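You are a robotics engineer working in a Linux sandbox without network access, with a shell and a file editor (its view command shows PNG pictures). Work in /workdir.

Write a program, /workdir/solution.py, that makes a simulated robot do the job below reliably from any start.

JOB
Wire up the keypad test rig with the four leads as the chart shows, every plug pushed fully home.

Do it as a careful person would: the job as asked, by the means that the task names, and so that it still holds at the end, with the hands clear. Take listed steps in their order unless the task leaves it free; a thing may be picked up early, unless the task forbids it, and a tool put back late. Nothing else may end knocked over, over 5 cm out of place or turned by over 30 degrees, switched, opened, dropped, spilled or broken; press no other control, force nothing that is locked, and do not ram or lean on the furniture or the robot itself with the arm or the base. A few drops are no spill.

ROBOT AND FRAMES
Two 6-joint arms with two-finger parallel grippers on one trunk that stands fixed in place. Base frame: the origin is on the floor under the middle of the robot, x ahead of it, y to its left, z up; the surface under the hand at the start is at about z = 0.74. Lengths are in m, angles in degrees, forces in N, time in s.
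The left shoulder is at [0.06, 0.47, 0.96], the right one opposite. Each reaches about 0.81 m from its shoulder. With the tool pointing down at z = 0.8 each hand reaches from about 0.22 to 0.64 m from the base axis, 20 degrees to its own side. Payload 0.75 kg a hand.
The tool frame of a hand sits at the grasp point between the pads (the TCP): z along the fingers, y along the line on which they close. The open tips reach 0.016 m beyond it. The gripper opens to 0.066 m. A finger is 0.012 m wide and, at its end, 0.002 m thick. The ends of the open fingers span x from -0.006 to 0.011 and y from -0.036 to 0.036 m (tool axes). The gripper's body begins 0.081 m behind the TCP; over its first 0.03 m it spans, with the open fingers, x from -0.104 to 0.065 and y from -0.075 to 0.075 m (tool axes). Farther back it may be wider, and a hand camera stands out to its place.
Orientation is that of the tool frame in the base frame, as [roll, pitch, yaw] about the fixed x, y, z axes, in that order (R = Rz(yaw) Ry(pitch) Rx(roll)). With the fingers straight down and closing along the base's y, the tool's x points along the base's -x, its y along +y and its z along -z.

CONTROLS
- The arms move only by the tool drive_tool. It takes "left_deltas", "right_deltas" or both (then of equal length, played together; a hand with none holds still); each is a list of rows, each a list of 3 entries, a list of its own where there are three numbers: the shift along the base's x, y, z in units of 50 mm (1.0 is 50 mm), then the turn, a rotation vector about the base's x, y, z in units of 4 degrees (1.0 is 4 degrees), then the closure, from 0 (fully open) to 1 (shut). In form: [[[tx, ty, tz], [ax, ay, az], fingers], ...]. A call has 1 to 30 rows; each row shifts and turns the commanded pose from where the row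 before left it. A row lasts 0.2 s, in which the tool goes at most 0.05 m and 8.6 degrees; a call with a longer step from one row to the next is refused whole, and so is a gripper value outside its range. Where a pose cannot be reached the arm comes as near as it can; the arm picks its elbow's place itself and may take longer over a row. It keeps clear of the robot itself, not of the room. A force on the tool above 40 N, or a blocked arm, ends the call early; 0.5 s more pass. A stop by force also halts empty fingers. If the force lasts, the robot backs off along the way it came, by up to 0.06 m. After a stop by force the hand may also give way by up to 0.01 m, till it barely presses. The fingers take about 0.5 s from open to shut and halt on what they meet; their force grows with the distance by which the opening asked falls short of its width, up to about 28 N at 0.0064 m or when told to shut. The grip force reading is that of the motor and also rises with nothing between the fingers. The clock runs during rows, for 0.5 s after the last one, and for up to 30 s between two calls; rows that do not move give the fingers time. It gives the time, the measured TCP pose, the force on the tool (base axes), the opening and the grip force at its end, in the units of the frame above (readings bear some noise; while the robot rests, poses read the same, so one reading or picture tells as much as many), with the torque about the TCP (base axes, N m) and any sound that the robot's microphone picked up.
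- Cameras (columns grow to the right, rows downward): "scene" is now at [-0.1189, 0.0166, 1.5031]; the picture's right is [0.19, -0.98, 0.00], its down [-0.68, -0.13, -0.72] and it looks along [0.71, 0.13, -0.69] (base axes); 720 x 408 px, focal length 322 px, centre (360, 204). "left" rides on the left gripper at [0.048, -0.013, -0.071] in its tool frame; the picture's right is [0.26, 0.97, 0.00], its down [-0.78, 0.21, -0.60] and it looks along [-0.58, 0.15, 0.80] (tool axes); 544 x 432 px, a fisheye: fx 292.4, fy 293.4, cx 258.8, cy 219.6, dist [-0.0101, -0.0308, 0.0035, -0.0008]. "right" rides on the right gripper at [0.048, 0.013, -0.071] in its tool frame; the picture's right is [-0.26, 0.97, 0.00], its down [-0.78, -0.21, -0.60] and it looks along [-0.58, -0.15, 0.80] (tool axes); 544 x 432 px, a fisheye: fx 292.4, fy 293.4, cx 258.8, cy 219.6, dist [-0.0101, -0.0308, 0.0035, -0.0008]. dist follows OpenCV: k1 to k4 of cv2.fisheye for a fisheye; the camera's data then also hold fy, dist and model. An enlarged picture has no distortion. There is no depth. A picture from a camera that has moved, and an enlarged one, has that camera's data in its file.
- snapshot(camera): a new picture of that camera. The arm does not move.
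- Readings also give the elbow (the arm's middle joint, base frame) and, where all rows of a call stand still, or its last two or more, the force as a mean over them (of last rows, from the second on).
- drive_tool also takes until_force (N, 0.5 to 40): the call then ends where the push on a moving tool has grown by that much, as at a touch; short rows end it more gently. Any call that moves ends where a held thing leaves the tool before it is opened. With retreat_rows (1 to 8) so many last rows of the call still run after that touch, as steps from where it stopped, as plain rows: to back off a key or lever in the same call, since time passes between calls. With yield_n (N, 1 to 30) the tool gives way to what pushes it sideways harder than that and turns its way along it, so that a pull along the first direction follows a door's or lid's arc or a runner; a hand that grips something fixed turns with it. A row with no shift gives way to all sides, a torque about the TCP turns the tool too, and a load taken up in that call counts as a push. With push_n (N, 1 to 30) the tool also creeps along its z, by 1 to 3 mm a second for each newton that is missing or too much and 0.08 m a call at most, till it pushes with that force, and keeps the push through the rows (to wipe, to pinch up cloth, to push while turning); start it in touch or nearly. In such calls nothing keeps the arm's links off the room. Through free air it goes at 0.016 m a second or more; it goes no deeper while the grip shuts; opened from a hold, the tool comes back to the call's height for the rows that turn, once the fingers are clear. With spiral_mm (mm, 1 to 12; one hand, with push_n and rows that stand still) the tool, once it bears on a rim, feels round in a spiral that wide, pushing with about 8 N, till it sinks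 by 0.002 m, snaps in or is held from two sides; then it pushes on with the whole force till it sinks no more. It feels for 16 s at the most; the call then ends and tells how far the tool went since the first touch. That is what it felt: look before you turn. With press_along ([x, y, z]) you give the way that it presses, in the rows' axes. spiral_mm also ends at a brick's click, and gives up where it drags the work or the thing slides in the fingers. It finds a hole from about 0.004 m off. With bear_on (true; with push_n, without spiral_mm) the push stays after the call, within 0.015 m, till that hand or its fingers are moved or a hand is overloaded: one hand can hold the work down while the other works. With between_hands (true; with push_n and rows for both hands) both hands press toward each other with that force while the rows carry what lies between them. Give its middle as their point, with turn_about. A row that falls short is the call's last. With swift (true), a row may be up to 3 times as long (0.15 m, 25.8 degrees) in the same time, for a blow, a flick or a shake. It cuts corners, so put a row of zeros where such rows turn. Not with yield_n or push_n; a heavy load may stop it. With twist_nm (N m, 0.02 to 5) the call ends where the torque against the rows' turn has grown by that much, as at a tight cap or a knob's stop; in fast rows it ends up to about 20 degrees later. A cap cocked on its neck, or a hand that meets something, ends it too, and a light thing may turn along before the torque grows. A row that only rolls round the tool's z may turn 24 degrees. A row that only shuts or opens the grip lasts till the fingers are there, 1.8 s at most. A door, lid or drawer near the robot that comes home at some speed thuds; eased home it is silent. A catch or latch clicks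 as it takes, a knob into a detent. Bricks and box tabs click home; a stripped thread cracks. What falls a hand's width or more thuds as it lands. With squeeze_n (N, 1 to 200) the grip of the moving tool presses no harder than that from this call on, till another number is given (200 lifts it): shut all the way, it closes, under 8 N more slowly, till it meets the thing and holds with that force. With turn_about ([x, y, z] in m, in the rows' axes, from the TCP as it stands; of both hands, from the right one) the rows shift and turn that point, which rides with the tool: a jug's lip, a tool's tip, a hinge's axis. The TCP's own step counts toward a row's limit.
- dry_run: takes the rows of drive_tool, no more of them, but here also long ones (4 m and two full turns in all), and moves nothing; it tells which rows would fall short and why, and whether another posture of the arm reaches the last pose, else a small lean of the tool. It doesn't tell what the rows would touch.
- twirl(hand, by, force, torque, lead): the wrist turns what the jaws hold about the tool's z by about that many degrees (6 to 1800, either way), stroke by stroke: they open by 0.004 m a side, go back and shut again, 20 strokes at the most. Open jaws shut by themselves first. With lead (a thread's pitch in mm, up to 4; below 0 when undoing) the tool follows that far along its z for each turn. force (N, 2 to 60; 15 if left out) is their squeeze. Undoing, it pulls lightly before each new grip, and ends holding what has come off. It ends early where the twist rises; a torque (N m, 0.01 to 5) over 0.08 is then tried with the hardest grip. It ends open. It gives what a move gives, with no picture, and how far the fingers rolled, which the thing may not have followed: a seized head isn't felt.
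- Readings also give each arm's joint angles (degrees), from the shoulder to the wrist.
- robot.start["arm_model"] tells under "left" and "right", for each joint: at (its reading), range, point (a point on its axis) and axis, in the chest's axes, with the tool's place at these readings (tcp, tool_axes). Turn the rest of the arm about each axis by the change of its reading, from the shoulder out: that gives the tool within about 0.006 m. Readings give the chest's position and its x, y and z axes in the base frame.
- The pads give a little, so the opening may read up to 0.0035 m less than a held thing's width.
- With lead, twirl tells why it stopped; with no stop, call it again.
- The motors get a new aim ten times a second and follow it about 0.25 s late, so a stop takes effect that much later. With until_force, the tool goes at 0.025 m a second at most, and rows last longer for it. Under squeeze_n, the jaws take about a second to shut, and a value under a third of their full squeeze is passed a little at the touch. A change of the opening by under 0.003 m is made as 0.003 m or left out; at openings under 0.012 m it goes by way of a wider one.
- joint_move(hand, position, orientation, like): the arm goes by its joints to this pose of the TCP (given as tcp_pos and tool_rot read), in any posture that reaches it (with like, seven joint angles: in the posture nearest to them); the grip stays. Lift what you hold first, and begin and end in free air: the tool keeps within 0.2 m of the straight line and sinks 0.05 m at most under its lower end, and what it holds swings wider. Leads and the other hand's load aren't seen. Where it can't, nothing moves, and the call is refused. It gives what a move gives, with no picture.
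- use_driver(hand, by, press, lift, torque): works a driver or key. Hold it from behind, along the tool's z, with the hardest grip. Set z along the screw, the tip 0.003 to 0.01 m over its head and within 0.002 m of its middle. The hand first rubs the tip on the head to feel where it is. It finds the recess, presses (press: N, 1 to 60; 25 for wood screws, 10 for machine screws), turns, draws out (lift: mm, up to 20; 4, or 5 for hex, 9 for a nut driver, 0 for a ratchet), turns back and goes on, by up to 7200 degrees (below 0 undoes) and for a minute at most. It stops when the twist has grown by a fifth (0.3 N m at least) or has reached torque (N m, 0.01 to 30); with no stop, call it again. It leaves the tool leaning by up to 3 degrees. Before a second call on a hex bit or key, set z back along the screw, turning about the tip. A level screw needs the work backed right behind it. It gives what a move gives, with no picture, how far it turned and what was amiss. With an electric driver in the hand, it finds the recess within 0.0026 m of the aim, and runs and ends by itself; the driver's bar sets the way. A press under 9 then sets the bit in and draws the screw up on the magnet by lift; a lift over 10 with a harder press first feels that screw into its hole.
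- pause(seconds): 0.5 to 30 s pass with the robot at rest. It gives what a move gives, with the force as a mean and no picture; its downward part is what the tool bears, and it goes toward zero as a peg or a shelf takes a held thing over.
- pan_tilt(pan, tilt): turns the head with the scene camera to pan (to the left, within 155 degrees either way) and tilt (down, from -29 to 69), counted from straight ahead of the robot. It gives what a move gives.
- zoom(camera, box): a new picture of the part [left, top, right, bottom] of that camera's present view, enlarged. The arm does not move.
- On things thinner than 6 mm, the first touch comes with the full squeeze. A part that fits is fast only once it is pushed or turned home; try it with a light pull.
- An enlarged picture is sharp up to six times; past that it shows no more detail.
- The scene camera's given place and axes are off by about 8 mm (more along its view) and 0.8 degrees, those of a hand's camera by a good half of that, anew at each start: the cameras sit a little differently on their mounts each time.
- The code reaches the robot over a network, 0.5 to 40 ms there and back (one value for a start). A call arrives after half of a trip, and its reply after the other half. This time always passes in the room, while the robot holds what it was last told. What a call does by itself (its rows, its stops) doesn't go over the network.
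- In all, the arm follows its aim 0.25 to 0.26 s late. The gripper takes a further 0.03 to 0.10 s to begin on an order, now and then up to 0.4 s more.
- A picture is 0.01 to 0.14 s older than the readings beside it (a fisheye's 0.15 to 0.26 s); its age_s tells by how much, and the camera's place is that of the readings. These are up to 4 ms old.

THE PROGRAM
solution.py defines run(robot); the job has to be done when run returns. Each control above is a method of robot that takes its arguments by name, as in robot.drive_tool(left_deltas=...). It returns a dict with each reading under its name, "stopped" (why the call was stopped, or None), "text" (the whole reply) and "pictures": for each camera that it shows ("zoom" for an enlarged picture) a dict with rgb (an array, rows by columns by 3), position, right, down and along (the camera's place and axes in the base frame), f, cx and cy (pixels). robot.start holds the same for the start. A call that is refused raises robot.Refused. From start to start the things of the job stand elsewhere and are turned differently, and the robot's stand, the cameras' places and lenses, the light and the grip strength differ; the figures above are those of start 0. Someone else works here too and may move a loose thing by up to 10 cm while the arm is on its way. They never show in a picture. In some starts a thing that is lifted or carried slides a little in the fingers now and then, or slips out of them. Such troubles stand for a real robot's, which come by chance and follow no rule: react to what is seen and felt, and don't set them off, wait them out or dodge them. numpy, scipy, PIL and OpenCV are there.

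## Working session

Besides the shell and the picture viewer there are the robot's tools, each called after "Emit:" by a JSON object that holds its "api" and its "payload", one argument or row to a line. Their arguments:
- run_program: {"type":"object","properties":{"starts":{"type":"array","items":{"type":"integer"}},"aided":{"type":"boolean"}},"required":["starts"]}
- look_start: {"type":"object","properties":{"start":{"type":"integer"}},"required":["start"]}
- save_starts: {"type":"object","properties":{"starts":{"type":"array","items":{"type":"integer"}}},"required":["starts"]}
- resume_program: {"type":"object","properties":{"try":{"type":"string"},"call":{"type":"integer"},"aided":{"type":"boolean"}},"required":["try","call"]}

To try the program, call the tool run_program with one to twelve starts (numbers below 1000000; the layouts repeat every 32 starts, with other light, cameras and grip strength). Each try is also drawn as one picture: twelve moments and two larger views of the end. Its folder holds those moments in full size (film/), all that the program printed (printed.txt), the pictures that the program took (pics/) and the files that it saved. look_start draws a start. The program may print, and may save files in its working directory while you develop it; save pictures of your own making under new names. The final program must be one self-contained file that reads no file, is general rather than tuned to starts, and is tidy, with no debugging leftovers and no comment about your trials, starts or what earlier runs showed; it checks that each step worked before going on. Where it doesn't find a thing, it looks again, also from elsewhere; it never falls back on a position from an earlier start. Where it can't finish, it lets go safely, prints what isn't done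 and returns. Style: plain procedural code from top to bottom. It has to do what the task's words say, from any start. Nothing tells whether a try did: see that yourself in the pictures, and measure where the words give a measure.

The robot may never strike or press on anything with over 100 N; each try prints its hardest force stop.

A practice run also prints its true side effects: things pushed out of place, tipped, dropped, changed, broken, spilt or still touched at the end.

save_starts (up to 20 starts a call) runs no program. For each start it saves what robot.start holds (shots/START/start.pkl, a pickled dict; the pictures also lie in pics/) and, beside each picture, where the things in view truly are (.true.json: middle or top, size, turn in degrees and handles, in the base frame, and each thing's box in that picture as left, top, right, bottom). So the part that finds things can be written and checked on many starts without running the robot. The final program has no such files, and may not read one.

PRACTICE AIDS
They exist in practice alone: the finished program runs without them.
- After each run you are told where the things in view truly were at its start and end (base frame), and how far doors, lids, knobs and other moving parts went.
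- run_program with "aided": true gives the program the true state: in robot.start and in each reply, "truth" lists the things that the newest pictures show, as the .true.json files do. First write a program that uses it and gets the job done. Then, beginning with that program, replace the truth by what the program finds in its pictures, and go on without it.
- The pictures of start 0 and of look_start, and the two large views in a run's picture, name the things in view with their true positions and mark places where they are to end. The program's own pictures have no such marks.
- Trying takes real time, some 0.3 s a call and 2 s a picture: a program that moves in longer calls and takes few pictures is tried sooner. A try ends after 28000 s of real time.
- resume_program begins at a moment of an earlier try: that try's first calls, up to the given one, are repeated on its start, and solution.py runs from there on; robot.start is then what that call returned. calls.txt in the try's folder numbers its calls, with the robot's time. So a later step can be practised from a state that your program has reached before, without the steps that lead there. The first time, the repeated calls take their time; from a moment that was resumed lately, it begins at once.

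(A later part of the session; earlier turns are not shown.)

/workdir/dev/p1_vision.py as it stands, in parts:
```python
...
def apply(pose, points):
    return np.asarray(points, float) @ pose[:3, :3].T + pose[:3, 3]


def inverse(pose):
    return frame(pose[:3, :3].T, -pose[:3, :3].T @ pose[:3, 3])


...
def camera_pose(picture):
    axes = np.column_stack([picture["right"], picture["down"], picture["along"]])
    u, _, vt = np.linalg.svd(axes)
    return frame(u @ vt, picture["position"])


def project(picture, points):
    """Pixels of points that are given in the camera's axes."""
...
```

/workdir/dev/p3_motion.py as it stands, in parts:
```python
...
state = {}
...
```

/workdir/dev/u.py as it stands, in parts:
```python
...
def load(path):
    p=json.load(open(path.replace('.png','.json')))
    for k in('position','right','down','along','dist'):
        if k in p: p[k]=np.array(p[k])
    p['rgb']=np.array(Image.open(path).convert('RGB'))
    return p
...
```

View /tmp/m.png

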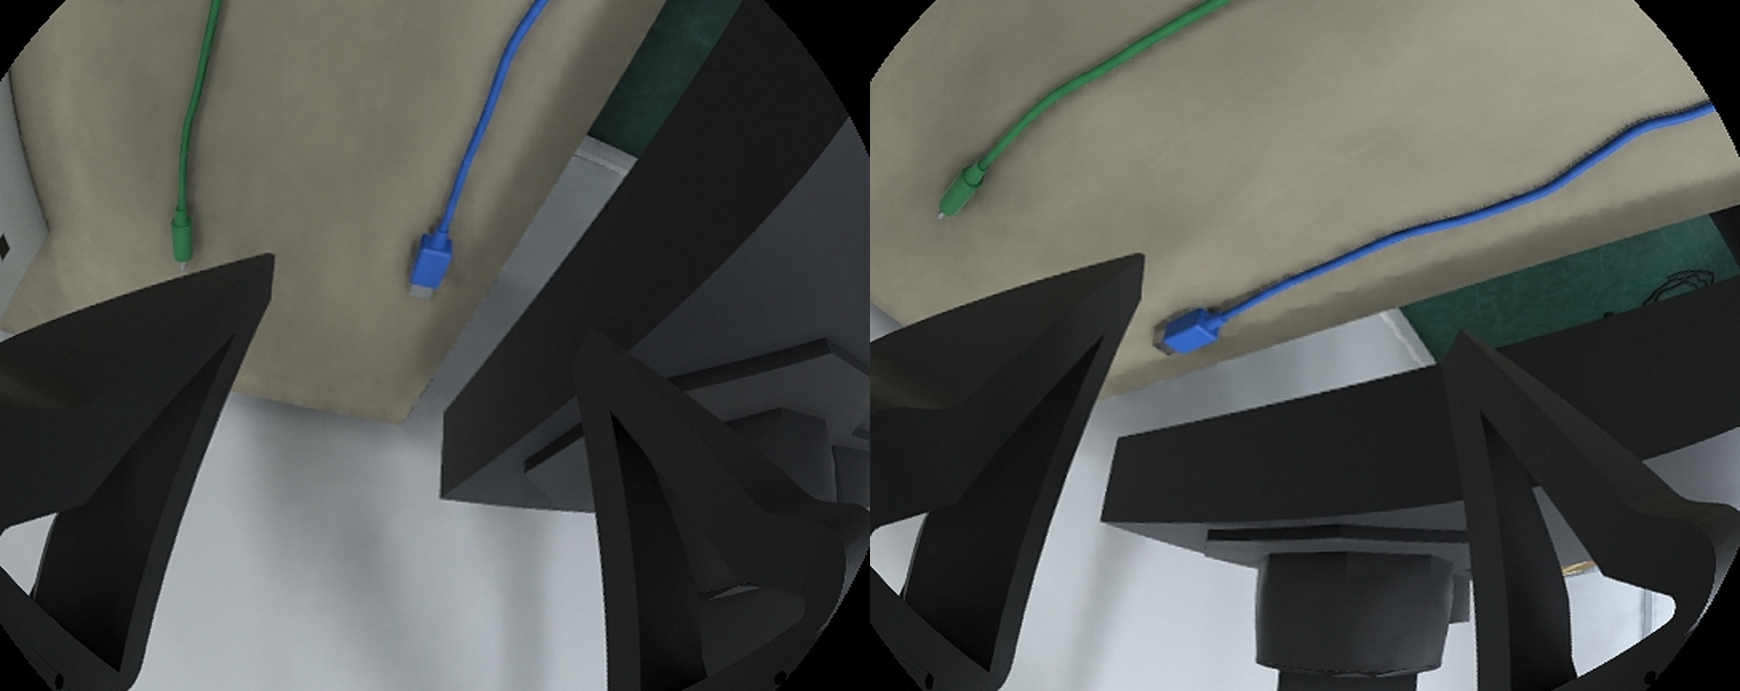

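```bash
cd /workdir/dev; cat > t.py <<'E'
from p3_motion import *
from u import load
import pickle
np.set_printoptions(precision=3,suppress=True)
st=pickle.load(open('../runs/020_start14/state.pkl','rb'))[0]
P=[load('../runs/021_start14/pics/%03d_left.png'%i) for i in(20,22)]
for name,uv in (('top',[(441,497),(231,520)]),('bottom',[(444,412),(249,437)]),('plug',[(432,260),(322,331)]),('benchcorner',[(403,422),None]),('base plate',[(525,462),(338,531)])):
    if uv[1] is None: continue
    r=least_squares(lambda X:np.concatenate([project(p,apply(inverse(camera_pose(p)),X))-np.array(q)/1.6 for p,q in zip(P,uv)]),[.18,.6,.8])
    print(name,r.x,r.fun)
E
python t.py
```

```text
top [0.178 0.614 0.838] [ 0.206 -0.426 -0.329  0.397]
bottom [0.18  0.613 0.773] [ 0.358 -0.723 -0.591  0.605]
plug [0.226 0.488 0.748] [ 0.086 -0.186 -0.157  0.135]
base plate [0.16  0.519 0.84 ] [ 0.1   -0.21  -0.174  0.21 ]
```

```bash
cd /workdir; ls; ls dev; wc -l dev/*.py; cat solution.py
```

```text
dev
pics
runs
shots
solution.py
start0
__pycache__
ba0.py
dbg.py
exp.py
kin.py
lib.py
p1_vision.py
p2_rig.py
p2b_bench.py
p3_motion.py
p4_job.py
reg0.py
reg1.py
t.py
u.py
viz.py
   53 dev/ba0.py
   28 dev/dbg.py
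   23 dev/exp.py
   44 dev/kin.py
   40 dev/lib.py
  212 dev/p1_vision.py
  181 dev/p2_rig.py
   72 dev/p2b_bench.py
  135 dev/p3_motion.py
  111 dev/p4_job.py
   55 dev/reg0.py
   34 dev/reg1.py
   10 dev/t.py
   30 dev/u.py
   12 dev/viz.py
 1040 total
import sys; sys.path.insert(0,'/workdir/dev')
from exp import *
def run(robot):
    resume(robot,'/workdir/runs/020_start14/state.pkl');h='left'
    state['closure'][h]=0
    move(h,frame(aim(0,0),[.28,.3,.95]),frame(aim(90,20),[.25,.38,.87]))
    call('snapshot',camera=h)
    move(h,frame(aim(130,20),[.30,.36,.84]))
    call('snapshot',camera=h)
```

```bash
cd /workdir/dev; cat p1_vision.py
```

```text
import cv2
import numpy as np
from scipy.optimize import least_squares
from scipy.spatial.transform import Rotation

TABLE_Z = 0.74
UP = np.array([0.0, 0.0, 1.0])
# Log chroma (red-green, blue-yellow) of each lead against the bench top.
HUES = {"red": (0.78, -0.34), "yellow": (0.11, -0.95), "green": (-0.56, 0.04), "blue": (-0.52, 0.96)}
# Plug frame: origin in the front of the body, x toward the tip, y across, z up.
PLUGS = {
    "red": dict(flat=False, half=(0.006, 0.006), pin=0.010),
    "green": dict(flat=False, half=(0.006, 0.006), pin=0.014),
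    "yellow": dict(flat=True, half=(0.008, 0.0065), pin=0.013),
    "blue": dict(flat=True, half=(0.008, 0.0065), pin=0.013),
}
BODY, SLEEVE = 0.028, 0.010


def turn(vector):
    return Rotation.from_rotvec(vector).as_matrix()


def turn_vector(matrix):
    return Rotation.from_matrix(matrix).as_rotvec()


def frame(rotation, origin):
    pose = np.eye(4)
    pose[:3, :3], pose[:3, 3] = rotation, origin
    return pose


def apply(pose, points):
    return np.asarray(points, float) @ pose[:3, :3].T + pose[:3, 3]


def inverse(pose):
    return frame(pose[:3, :3].T, -pose[:3, :3].T @ pose[:3, 3])


def nudged(pose, step):
    """The pose turned by step[:3] and shifted by step[3:] in its own axes."""
    return pose @ frame(turn(step[:3]), step[3:])


def camera_pose(picture):
    axes = np.column_stack([picture["right"], picture["down"], picture["along"]])
    u, _, vt = np.linalg.svd(axes)
    return frame(u @ vt, picture["position"])


def project(picture, points):
    """Pixels of points that are given in the camera's axes."""
    points = np.asarray(points, float)
    x, y, z = points[..., 0], points[..., 1], points[..., 2]
    if picture.get("model") == "fisheye":
        side = np.maximum(np.hypot(x, y), 1e-9)
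        angle = np.arctan2(side, z)
        scale = angle * np.polyval([*picture["dist"][::-1], 1.0], np.minimum(angle, 1.3) ** 2) / side
    else:
        scale = 1.0 / np.maximum(z, 1e-4)
    return np.stack([picture["cx"] - 0.5 + picture["f"] * x * scale,
                     picture["cy"] - 0.5 + picture.get("fy", picture["f"]) * y * scale], -1)


def sample(image, pixels):
    pixels = np.clip(pixels, -100, 5000).astype(np.float32)
    return cv2.remap(image, pixels[..., 0], pixels[..., 1], cv2.INTER_LINEAR)


def chroma(rgb, bench):
    level = np.log((np.asarray(rgb, np.float32) + 8) / (np.float32(bench) + 8))
    return np.stack([level[..., 0] - level[..., 1], level[..., 2] - (level[..., 0] + level[..., 1]) / 2], -1)


def colour_score(rgb, bench, colour):
    """About 1 on a lead of this colour, 0 or less on everything else."""
    hue = np.float32(HUES[colour])
    seen = chroma(rgb, bench)
    along = seen @ hue / (hue @ hue)
    across = np.abs(seen @ np.float32([hue[1], -hue[0]])) / (hue @ hue)
    return np.clip(along - 1.5 * np.maximum(across - 0.15 * np.maximum(along, 0) - 0.08, 0), 0, 1)


def pixel_ray(picture, u, v):
    """Direction of a pixel of an undistorted picture, in the camera's axes."""
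    ray = np.array([(u + 0.5 - picture["cx"]) / picture["f"], (v + 0.5 - picture["cy"]) / picture["f"], 1.0])
    return ray / np.linalg.norm(ray)


def ring(x, radius, count=32):
    angle = np.arange(count) * 2 * np.pi / count
    return np.stack([np.full(count, x), radius * np.cos(angle), radius * np.sin(angle)], -1)


def plug_shape(colour):
    """Convex parts of a plug: those whose outline counts (body, sleeve) and those that hide it (cable)."""
    half = PLUGS[colour]["half"]
    if PLUGS[colour]["flat"]:
        rounding = 0.0016
        ball = np.array([[x, y, z] for x in range(3) for y in range(3) for z in range(3) if x + y + z], float)
        corner = np.array([BODY / 2, *half]) + rounding * (ball / np.linalg.norm(ball, axis=1, keepdims=True) - 1)
        body = np.vstack([corner * [a, b, c] for a in (-1, 1) for b in (-1, 1) for c in (-1, 1)]) - [BODY / 2, 0, 0]
    else:
        body = np.vstack([ring(0, half[0] - 0.0006), ring(-0.0006, half[0]),
                          ring(0.0006 - BODY, half[0]), ring(-BODY, half[0] - 0.0006)])
    end = -BODY - SLEEVE
    return [body, np.vstack([ring(-BODY, 0.004), ring(end, 0.003)])], [np.vstack([ring(end, 0.0024), ring(end - 0.01, 0.004)])]


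FINGER = np.array([-0.00295, 0.00707, 0.00168, -0.342, 0.193, 0.095, 0.461])


def finger_slice(gap, side, back):
    front, rear, thick, to_front, to_rear, to_inner, to_outer = FINGER
    return [[x, side * (gap / 2 + y), 0.016 - back] for x in (front + to_front * back, rear + to_rear * back)
            for y in (to_inner * back, thick + to_outer * back)]


def finger_shape(gap):
    """Convex parts of the fingers in the tool frame: their ends, and what lies behind these."""
    return [[np.array(finger_slice(gap, side, a) + finger_slice(gap, side, b)) for side in (-1, 1)]
            for a, b in ((0.0, 0.025), (0.022, 0.068))]


def outline(picture, shape, pose, spacing):
    """Points of a shape that lie on its outline in the picture, and the outward normals there."""
    parts = shape[0] + shape[1]
    pixels = [project(picture, apply(pose, part)).astype(np.float32) for part in parts]
    hulls = [cv2.convexHull(p, returnPoints=False).ravel() for p in pixels]
    points, normals = [], []
    for k in range(len(shape[0])):
        corners, flat = parts[k][hulls[k]], pixels[k][hulls[k]]
        edges = np.roll(flat, -1, 0) - flat
        lengths = np.linalg.norm(edges, axis=1) + 1e-6
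        ends = np.cumsum(lengths)
        for s in np.arange(0, min(ends[-1], 600 * spacing), spacing):
            i = np.searchsorted(ends, s)
            share = 1 - (ends[i] - s) / lengths[i]
            at = tuple(float(v) for v in flat[i] + share * edges[i])
            if all(cv2.pointPolygonTest(pixels[j][hulls[j]], at, True) < -spacing / 2
                   for j in range(len(parts)) if j != k):
                points.append(corners[i] + share * (corners[(i + 1) % len(corners)] - corners[i]))
                normals.append(np.array([edges[i][1], -edges[i][0]]) / lengths[i])
    return np.reshape(points, (-1, 3)), np.reshape(normals, (-1, 2))


def find_edges(rgb, score, pixels, normals, reach):
    """Along each normal, where the score drops; and whether it does so clearly."""
    steps = np.arange(-reach - 4, reach + 5)
    lines = pixels[:, None] + steps[None, :, None] * normals[:, None]
    drop = cv2.filter2D(sample(score, lines), -1, np.float32([[1, 1, 1, 1, 0, -1, -1, -1, -1]]) / 4)
    best = (drop[:, 4:-4] * (1 - 0.3 * np.abs(steps[4:-4]) / reach)).argmax(1) + 4
    change = np.linalg.norm(np.gradient(sample(rgb, lines), axis=1), axis=2)
    weight = change ** 3 * (np.abs(np.arange(len(steps)) - best[:, None]) <= 3) + 1e-9
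    found = pixels + ((weight * steps).sum(1) / weight.sum(1))[:, None] * normals
    inside = (found > 4).all(1) & (found < np.array(rgb.shape[1::-1]) - 5).all(1)
    return found, (drop[np.arange(len(pixels)), best] > 0.25) & inside


def fit_shape(picture, score, shape, guess, sigma, reaches=(0.003, 0.0015, 0.0008, 0.0005)):
    """Pose of a shape in the camera from its outline, and the share of the outline that fits."""
    rgb = cv2.GaussianBlur(picture["rgb"].astype(np.float32), (0, 0), 0.8)
    score = cv2.GaussianBlur(score, (0, 0), 0.8)
    step, share = np.zeros(6), 0.0
    per_metre = picture["f"] / np.linalg.norm(guess[:3, 3])
    for reach in reaches:
        pose = nudged(guess, step)
        points, normals = outline(picture, shape, pose, max(2.0, 0.0005 * per_metre))
        if len(points) < 12:
            return guess, 0.0
        found, clear = find_edges(rgb, score, project(picture, apply(pose, points)), normals,
                                  max(2, int(reach * per_metre)))
        if clear.sum() < 10:
            return guess, 0.0

        def miss(trial):
            return ((project(picture, apply(nudged(guess, trial), points)) - found) * normals).sum(1)[clear] / per_metre

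        soft = max(reach / 4, 0.00012)

        def costs(trial):
            misses = miss(trial) / soft
            return np.r_[np.sign(misses) * np.sqrt(np.log1p(misses ** 2)) * soft / 0.0003, trial / sigma]

        step = least_squares(costs, step, x_scale=[0.05] * 3 + [0.001] * 3).x
        share = (np.abs(miss(step)) < max(0.0004, 1.2 / per_metre)).sum() / len(points)
    return nudged(guess, step), share


def silhouette(picture, parts, pose):
    mask = np.zeros(picture["rgb"].shape[:2], np.uint8)
    for part in parts:
        hull = cv2.convexHull(np.clip(project(picture, apply(pose, part)), -2000, 3000).astype(np.float32))
        cv2.fillConvexPoly(mask, np.round(hull).astype(np.int32), 1)
    return mask


def spot_shape(picture, score, shape, guess):
    """The guess swung about the camera to where the score shows the shape best, and how well it does."""
    filled, hidden = [silhouette(picture, parts, guess)[::2, ::2] for parts in shape]
    if filled.sum() < 20:
        return guess, 0.0
    margin = max(2, int(0.0015 * picture["f"] / np.linalg.norm(guess[:3, 3])))
    around = cv2.dilate(filled, cv2.getStructuringElement(cv2.MORPH_ELLIPSE, (2 * margin + 1,) * 2)) > (filled | hidden)
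    x, y, w, h = cv2.boundingRect(filled | around)
    kernel = (filled / filled.sum() - 0.7 * around / around.sum())[y:y + h, x:x + w].astype(np.float32)
    match = cv2.filter2D(np.clip(score[::2, ::2] / 0.6, 0, 1), -1, kernel, borderType=cv2.BORDER_CONSTANT)
    _, best, _, at = cv2.minMaxLoc(match)
    swing = np.cross(pixel_ray(picture, 2 * (x + w // 2), 2 * (y + h // 2)), pixel_ray(picture, 2 * at[0], 2 * at[1]))
    return frame(guess[:3, :3], turn(swing) @ guess[:3, 3]), best
```

```bash
cd /workdir/dev; cat p2_rig.py p2b_bench.py
```

```text
from p1_vision import *

# Rig frame: origin on the fixture's front, midway along its row of sockets; x into the boxes, z up.
SOCKET_HEIGHT = 0.045
SOCKETS = {"A": 0.328, "B": 0.276, "C": 0.224, "TRIG": 0.172, "ROWS": 0.078, "COLS": 0.026,
           "START": -0.026, "LAMP": -0.078, "5 V": -0.169, "12 V": -0.221}
SOCKET_RADIUS = {"TRIG": 0.0022, "START": 0.0022, "LAMP": 0.0034, "5 V": 0.0034, "12 V": 0.0034}
# Middle, width, height, paint, ink, and the print (text, left, right, top, bottom in mm from the middle).
BOXES = [
    (0.250, 0.230, 0.120, (155, 158, 150), (35, 35, 33),
     [("MATRIX", -70.2, -5, 73.2, 60.8), ("TESTER", 0.4, 70.1, 73.2, 60.8), ("", -57.5, 57.5, 54.4, 34.1),
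      ("A", -83, -73, 27.5, 16.6), ("B", -30.7, -20.8, 27.5, 16.6), ("C", 21, 30.8, 27.5, 16.6),
      ("TRIG", 60.2, 95.3, 27.5, 16.6)]),
    (0.0, 0.230, 0.097, (45, 78, 120), (200, 200, 195),
     [("KEYPAD", -77.9, -5.3, 49, 35.6), ("FIXTURE", 1.6, 78.2, 49, 35.6), ("ROWS", -98.7, -56.7, 27.3, 16.7),
      ("COLS", -46.3, -5.3, 27.5, 16.5), ("START", 5.1, 47.6, 27.1, 17.1), ("LAMP", 57.5, 99.4, 27.5, 16.5)]),
    (-0.195, 0.120, 0.108, (52, 52, 54), (200, 200, 195),
     [("LAMP", -49.2, -10.1, 57.4, 46.5), ("SUPPLY", -5.7, 49.2, 57.4, 46.5), ("5", -37.3, -29.4, 27.5, 16.3),
      ("V", -24.9, -14.6, 27.5, 16.3), ("12", 11.1, 27.4, 27.5, 16.1), ("V", 31.9, 42.2, 27.5, 16.1)]),
]
BOX_DEPTH = 0.13
TEXEL = 0.0005
FACE_CORNER = np.array([0.415, 0.125])
FACE_SIZE = (420, 1440)
# Places of the sockets on the chart, in widths of its blue panel from that panel's middle.
CHART_DOTS = [-1.445, -1.22, -0.99, -0.76, -0.342, -0.116, 0.116, 0.342, 0.74, 0.973]


def texel(y, z):
    return (FACE_CORNER - [y, z]) / TEXEL


def face_point(texels):
    texels = np.asarray(texels, float)
    return np.concatenate([np.zeros_like(texels[..., :1]), FACE_CORNER - texels * TEXEL], -1)


def face_view(picture, rig):
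    """The picture as it falls on the plane of the box fronts; rig is the rig's pose in the camera."""
    rows, columns = np.mgrid[:FACE_SIZE[0], :FACE_SIZE[1]]
    return sample(picture["rgb"], project(picture, apply(rig, face_point(np.stack([columns, rows], -1)))))


def detail(rgb, blur=1.0):
    grey = np.log(cv2.cvtColor(rgb, cv2.COLOR_RGB2GRAY).astype(np.float32) + 25)
    return cv2.GaussianBlur(grey, (0, 0), blur) - cv2.GaussianBlur(grey, (0, 0), 6)


def sketch_faces():
    """A drawing of the three box fronts, and the patches (column, row, half width, half height) with print."""
    fine = 4
    image = np.full((FACE_SIZE[0] * fine, FACE_SIZE[1] * fine, 3), (120, 115, 98), np.uint8)
    patches = []

    def at(y, z):
        return tuple(int(v) for v in np.round((texel(y, z) + 0.5) * fine))

    for middle, width, height, paint, ink, words in BOXES:
        cv2.rectangle(image, at(middle + width / 2, height - SOCKET_HEIGHT), at(middle - width / 2, -SOCKET_HEIGHT),
                      paint, -1)
        for text, left, right, top, bottom in words:
            (u0, v0), (u1, v1) = at(middle - left / 1000, top / 1000), at(middle - right / 1000, bottom / 1000)
            glyphs = np.zeros((160, 700), np.uint8) if text else np.ones((1, 1), np.uint8)
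            if text:
                cv2.putText(glyphs, text, (20, 120), cv2.FONT_HERSHEY_SIMPLEX, 4, 1, 15)
            x, y, w, h = cv2.boundingRect(glyphs)
            image[v0:v1, u0:u1][cv2.resize(glyphs[y:y + h, x:x + w], (u1 - u0, v1 - v0)) > 0] = ink
            patches.append(np.array([u0 + u1, v0 + v1, u1 - u0 + 8 * fine, v1 - v0 + 8 * fine]) // (2 * fine))
    for name, y in SOCKETS.items():
        for rim, paint in ((0.0007, (150, 150, 145)), (0.0, (35, 33, 28))):
            if name in SOCKET_RADIUS:
                cv2.circle(image, at(y, 0), round((SOCKET_RADIUS[name] + rim) / TEXEL * fine), paint, -1)
            else:
                cv2.rectangle(image, at(y + 0.0064 + rim, 0.0044 + rim), at(y - 0.0064 - rim, -0.0044 - rim), paint, -1)
        patches.append(np.array([*np.round(texel(y, 0)), *((12, 12) if name in SOCKET_RADIUS else (19, 15))], int))
    return cv2.resize(image, FACE_SIZE[::-1], interpolation=cv2.INTER_AREA), np.array(patches)


def likeness(seen, known, patch, reach):
    """How well a patch of the known face fits the seen one, for each shift up to reach texels."""
    u, v, w, h = patch
    window = cv2.getRectSubPix(seen, (int(2 * (w + reach) + 1), int(2 * (h + reach) + 1)), (float(u), float(v)))
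    window = window + np.random.default_rng(0).normal(0, 0.002, window.shape).astype(np.float32)
    return cv2.matchTemplate(window, known[v - h:v + h + 1, u - w:u + w + 1], cv2.TM_CCOEFF_NORMED)


def peak(scores):
    """Height of the highest point and its offset from the middle; height 0 if it lies on the border."""
    _, best, _, (u, v) = cv2.minMaxLoc(scores)
    if not (0 < u < scores.shape[1] - 1 and 0 < v < scores.shape[0] - 1):
        return 0.0, np.zeros(2)
    fraction = [0.5 * (a - b) / min(a - 2 * best + b, -1e-9)
                for a, b in ((scores[v, u - 1], scores[v, u + 1]), (scores[v - 1, u], scores[v + 1, u]))]
    return best, np.array([u, v]) + fraction - (np.array(scores.shape[::-1]) - 1) / 2


def match_face(picture, rig, known, patches, reach, least, blur):
    """Points of the rig that the picture shows, with their pixels."""
    height, width = picture["rgb"].shape[:2]
    pixels = project(picture, apply(rig, face_point(patches[:, :2])))
    patches = patches[((pixels > 0) & (pixels < [width, height])).all(1)]
    seen = detail(face_view(picture, rig), blur)
    maps = [likeness(seen, known, patch, reach) for patch in patches]
    if reach > 20 and maps:
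        votes = sum(cv2.dilate(np.maximum(m - 0.5, 0) ** 2, np.ones((7, 7))) for m in maps)
        u, v = cv2.minMaxLoc(cv2.GaussianBlur(votes, (0, 0), 3))[3]
        near = np.hypot(*(np.mgrid[:2 * reach + 1, :2 * reach + 1] - np.array([v, u])[:, None, None])) < 12
        maps = [m - np.float32(0.5) * ~near for m in maps]
    peaks = [peak(m) for m in maps]
    found = [(patch[:2], patch[:2] + shift) for patch, (best, shift) in zip(patches, peaks) if best > least]
    found = np.reshape(found, (-1, 2, 2))
    return face_point(found[:, 0]), project(picture, apply(rig, face_point(found[:, 1])))


def fit_faces(pictures, guess, sigma, known, patches, reaches, least, blur=1.0):
    """Pose of the rig in a camera from the print on the box fronts, and the rig's points that agree with it."""
    step = np.zeros(6)

    def pose(trial):
        return frame(turn(trial[:3]), trial[3:]) @ guess

    for reach in reaches:
        matches = [match_face(picture, pose(step), known, patches, reach, least, blur) for picture in pictures]
        points = np.vstack([m[0] for m in matches])
        if len(points) < 3:
            return guess, points[:0]

        def miss(trial):
            return np.vstack([(project(picture, apply(pose(trial), p)) - pixels) / picture["f"]
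                              * np.linalg.norm(apply(guess, p), axis=1, keepdims=True)
                              for picture, (p, pixels) in zip(pictures, matches)])

        soft = 0.0002 + 0.00004 * reach

        def costs(trial):
            misses = miss(trial).ravel() / soft
            return np.r_[np.sign(misses) * np.sqrt(np.log1p(misses ** 2)) * 1.5, trial / sigma]

        step = least_squares(costs, step, x_scale=[0.02] * 3 + [0.002] * 3).x
    return pose(step), points[np.linalg.norm(miss(step), axis=1) < 0.0008]


def spot_rig(picture, sketch):
    """Rough place of the rig in the base frame from a wide picture, and how well it fits."""
    (u0, v0), (u1, v1) = texel(0.375, 0.08).astype(int), texel(-0.265, -0.05).astype(int)
    shrink = 6
    drawing = cv2.resize(sketch[v0:v1, u0:u1], None, fx=1 / shrink, fy=1 / shrink, interpolation=cv2.INTER_AREA)
    camera = camera_pose(picture)
    best, place = 0.0, None
    for x in np.arange(0.34, 0.72, 0.02):
        rows, columns = np.mgrid[-12:drawing.shape[0] + 12, :480] * TEXEL * shrink
        top = TABLE_Z + SOCKET_HEIGHT + face_point([u0, v0])[2]
        plane = np.stack([np.full(rows.shape, x), 0.8 - columns, top - rows], -1)
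        view = sample(picture["rgb"], project(picture, apply(inverse(camera), plane)))
        _, score, _, (u, v) = cv2.minMaxLoc(cv2.matchTemplate(view, drawing, cv2.TM_CCOEFF_NORMED))
        if score > best:
            ray = plane[v, u] - face_point([u0, v0]) - camera[:3, 3]
            best, place = score, camera[:3, 3] + ray * (TABLE_Z + SOCKET_HEIGHT - camera[2, 3]) / ray[2]
    return place, best


def chart_wiring(picture, rig):
    """The two sockets that the chart joins with each colour, or None if it can't be read."""
    rows, columns = np.mgrid[-200:100, -300:300] * 0.001
    plane = np.stack([0.28 - 0.26 * rows, 0.04 - columns, 0.21 - 0.97 * rows], -1)
    view = sample(picture["rgb"], project(picture, apply(rig, plane)))
    paper = np.percentile(view[200:260, 200:400].reshape(-1, 3), 70, axis=0) * [1.02, 1.0, 0.88]
    blue = (colour_score(view, paper, "blue") > 0.4).astype(np.uint8)
    blue = cv2.morphologyEx(cv2.morphologyEx(blue, cv2.MORPH_CLOSE, np.ones((5, 5))), cv2.MORPH_OPEN, np.ones((9, 9)))
    count, _, stats, _ = cv2.connectedComponentsWithStats(blue)
    if count < 2:
        return None
    x, y, w, h, _ = stats[1 + stats[1:, 4].argmax()]
    wiring = {colour: [] for colour in HUES}
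    for name, dot in zip(SOCKETS, CHART_DOTS):
        stub = cv2.getRectSubPix(view, (21, 9), (float(x + w * (0.5 + dot)), float(y + h + 0.06 * w)))
        scores = {colour: np.median(colour_score(stub, paper, colour).max(1)) for colour in HUES}
        colour = max(scores, key=scores.get)
        if scores[colour] > 0.4:
            wiring[colour].append(name)
    return wiring if all(len(ends) == 2 for ends in wiring.values()) else None
from p2_rig import *

# The map of the bench has a cell for each mm: rows run back from the box fronts, columns from left to right.
MAP_CORNER = np.array([0.0, 0.53])
MAP_SIZE = (320, 950)
CELL = 0.001


def map_cell(points):
    """Column and row of points of the rig frame."""
    return ((MAP_CORNER - np.asarray(points)[..., :2]) / CELL)[..., ::-1]


def map_point(column, row):
    """The point of the rig frame, at half a plug's height over the bench, that a cell shows."""
    return np.stack([MAP_CORNER[0] - row * CELL, MAP_CORNER[1] - column * CELL, 0 * row + 0.006 - SOCKET_HEIGHT], -1)


def bench_map(pictures, rig):
    """The bench from above, put together from pictures of one camera; rig is the rig's pose in that camera."""
    points = apply(rig, map_point(*np.mgrid[:MAP_SIZE[0], :MAP_SIZE[1]][::-1]))
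    view, best = np.zeros((*MAP_SIZE, 3), np.uint8), np.full(MAP_SIZE, 1.0)
    for picture in pictures:
        pixels = project(picture, points)
        off_centre = np.abs(2 * pixels / picture["rgb"].shape[1::-1] - 1).max(2)
        nearer = off_centre < best
        view[nearer], best[nearer] = sample(picture["rgb"], pixels)[nearer], off_centre[nearer]
    return view


def lead_scores(view, bench):
    scores = {colour: colour_score(cv2.GaussianBlur(view, (0, 0), 0.7), bench, colour) for colour in HUES}
    strongest = np.max(list(scores.values()), axis=0)
    for score in scores.values():
        score[(score < strongest) | (view.max(2) < 0.3 * max(bench))] = 0
        score[:5] = 0
    return scores


def find_plugs(score, colour):
    """Poses in the rig frame of up to two plugs that lie on the bench, with how well each shows."""
    lead = np.clip((score - 0.15) / 0.4, 0, 1)
    rows, columns = np.mgrid[-30:31, -30:31] * CELL
    half = PLUGS[colour]["half"][0]
    headings = np.radians(np.arange(0, 360, 10))
    fits = []
    for heading in headings:
        along = -rows * np.cos(heading) - columns * np.sin(heading)
        across = np.abs(rows * np.sin(heading) - columns * np.cos(heading))
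        zones = [(0.55, (np.abs(along) < 0.012) & (across < half - 0.001) & (across > 0.002)),
                 (0.2, (np.abs(along) < 0.012) & (across <= 0.002)),
                 (0.25, (along < -0.016) & (along > -0.026) & (across < 0.002)),
                 (-0.4, (np.abs(along) < 0.014) & (across > half + 0.004) & (across < half + 0.008)),
                 (-0.2, (along < -0.018) & (along > -0.026) & (across > 0.0065) & (across < 0.01)),
                 (-0.4, (along > 0.018) & (along < 0.028) & (across < half))]
        kernel = sum(weight * zone / zone.sum() for weight, zone in zones).astype(np.float32)
        fits.append(cv2.filter2D(lead, -1, kernel, borderType=cv2.BORDER_CONSTANT))
    fits, plugs = np.array(fits), []
    best = fits.max(0)
    for _ in range(2):
        near_top = np.maximum(fits - best.max() + 0.06, 0)
        _, quality, _, (column, row) = cv2.minMaxLoc(best)
        if quality < 0.55:
            break
        k, r, c = np.nonzero(near_top)
        same = ((np.hypot(r - row, c - column) < 8) & (np.cos(headings[k] - headings[fits[:, row, column].argmax()]) > 0))
        weight = near_top[k, r, c] * same
        axes = turn(UP * np.angle(weight @ np.exp(1j * headings[k])))
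        middle = map_point(weight @ c / weight.sum(), weight @ r / weight.sum())
        plugs.append((frame(axes, middle + axes[:, 0] * BODY / 2), quality))
        cv2.circle(best, (column, row), 16, 0.0, -1)
    return plugs
```

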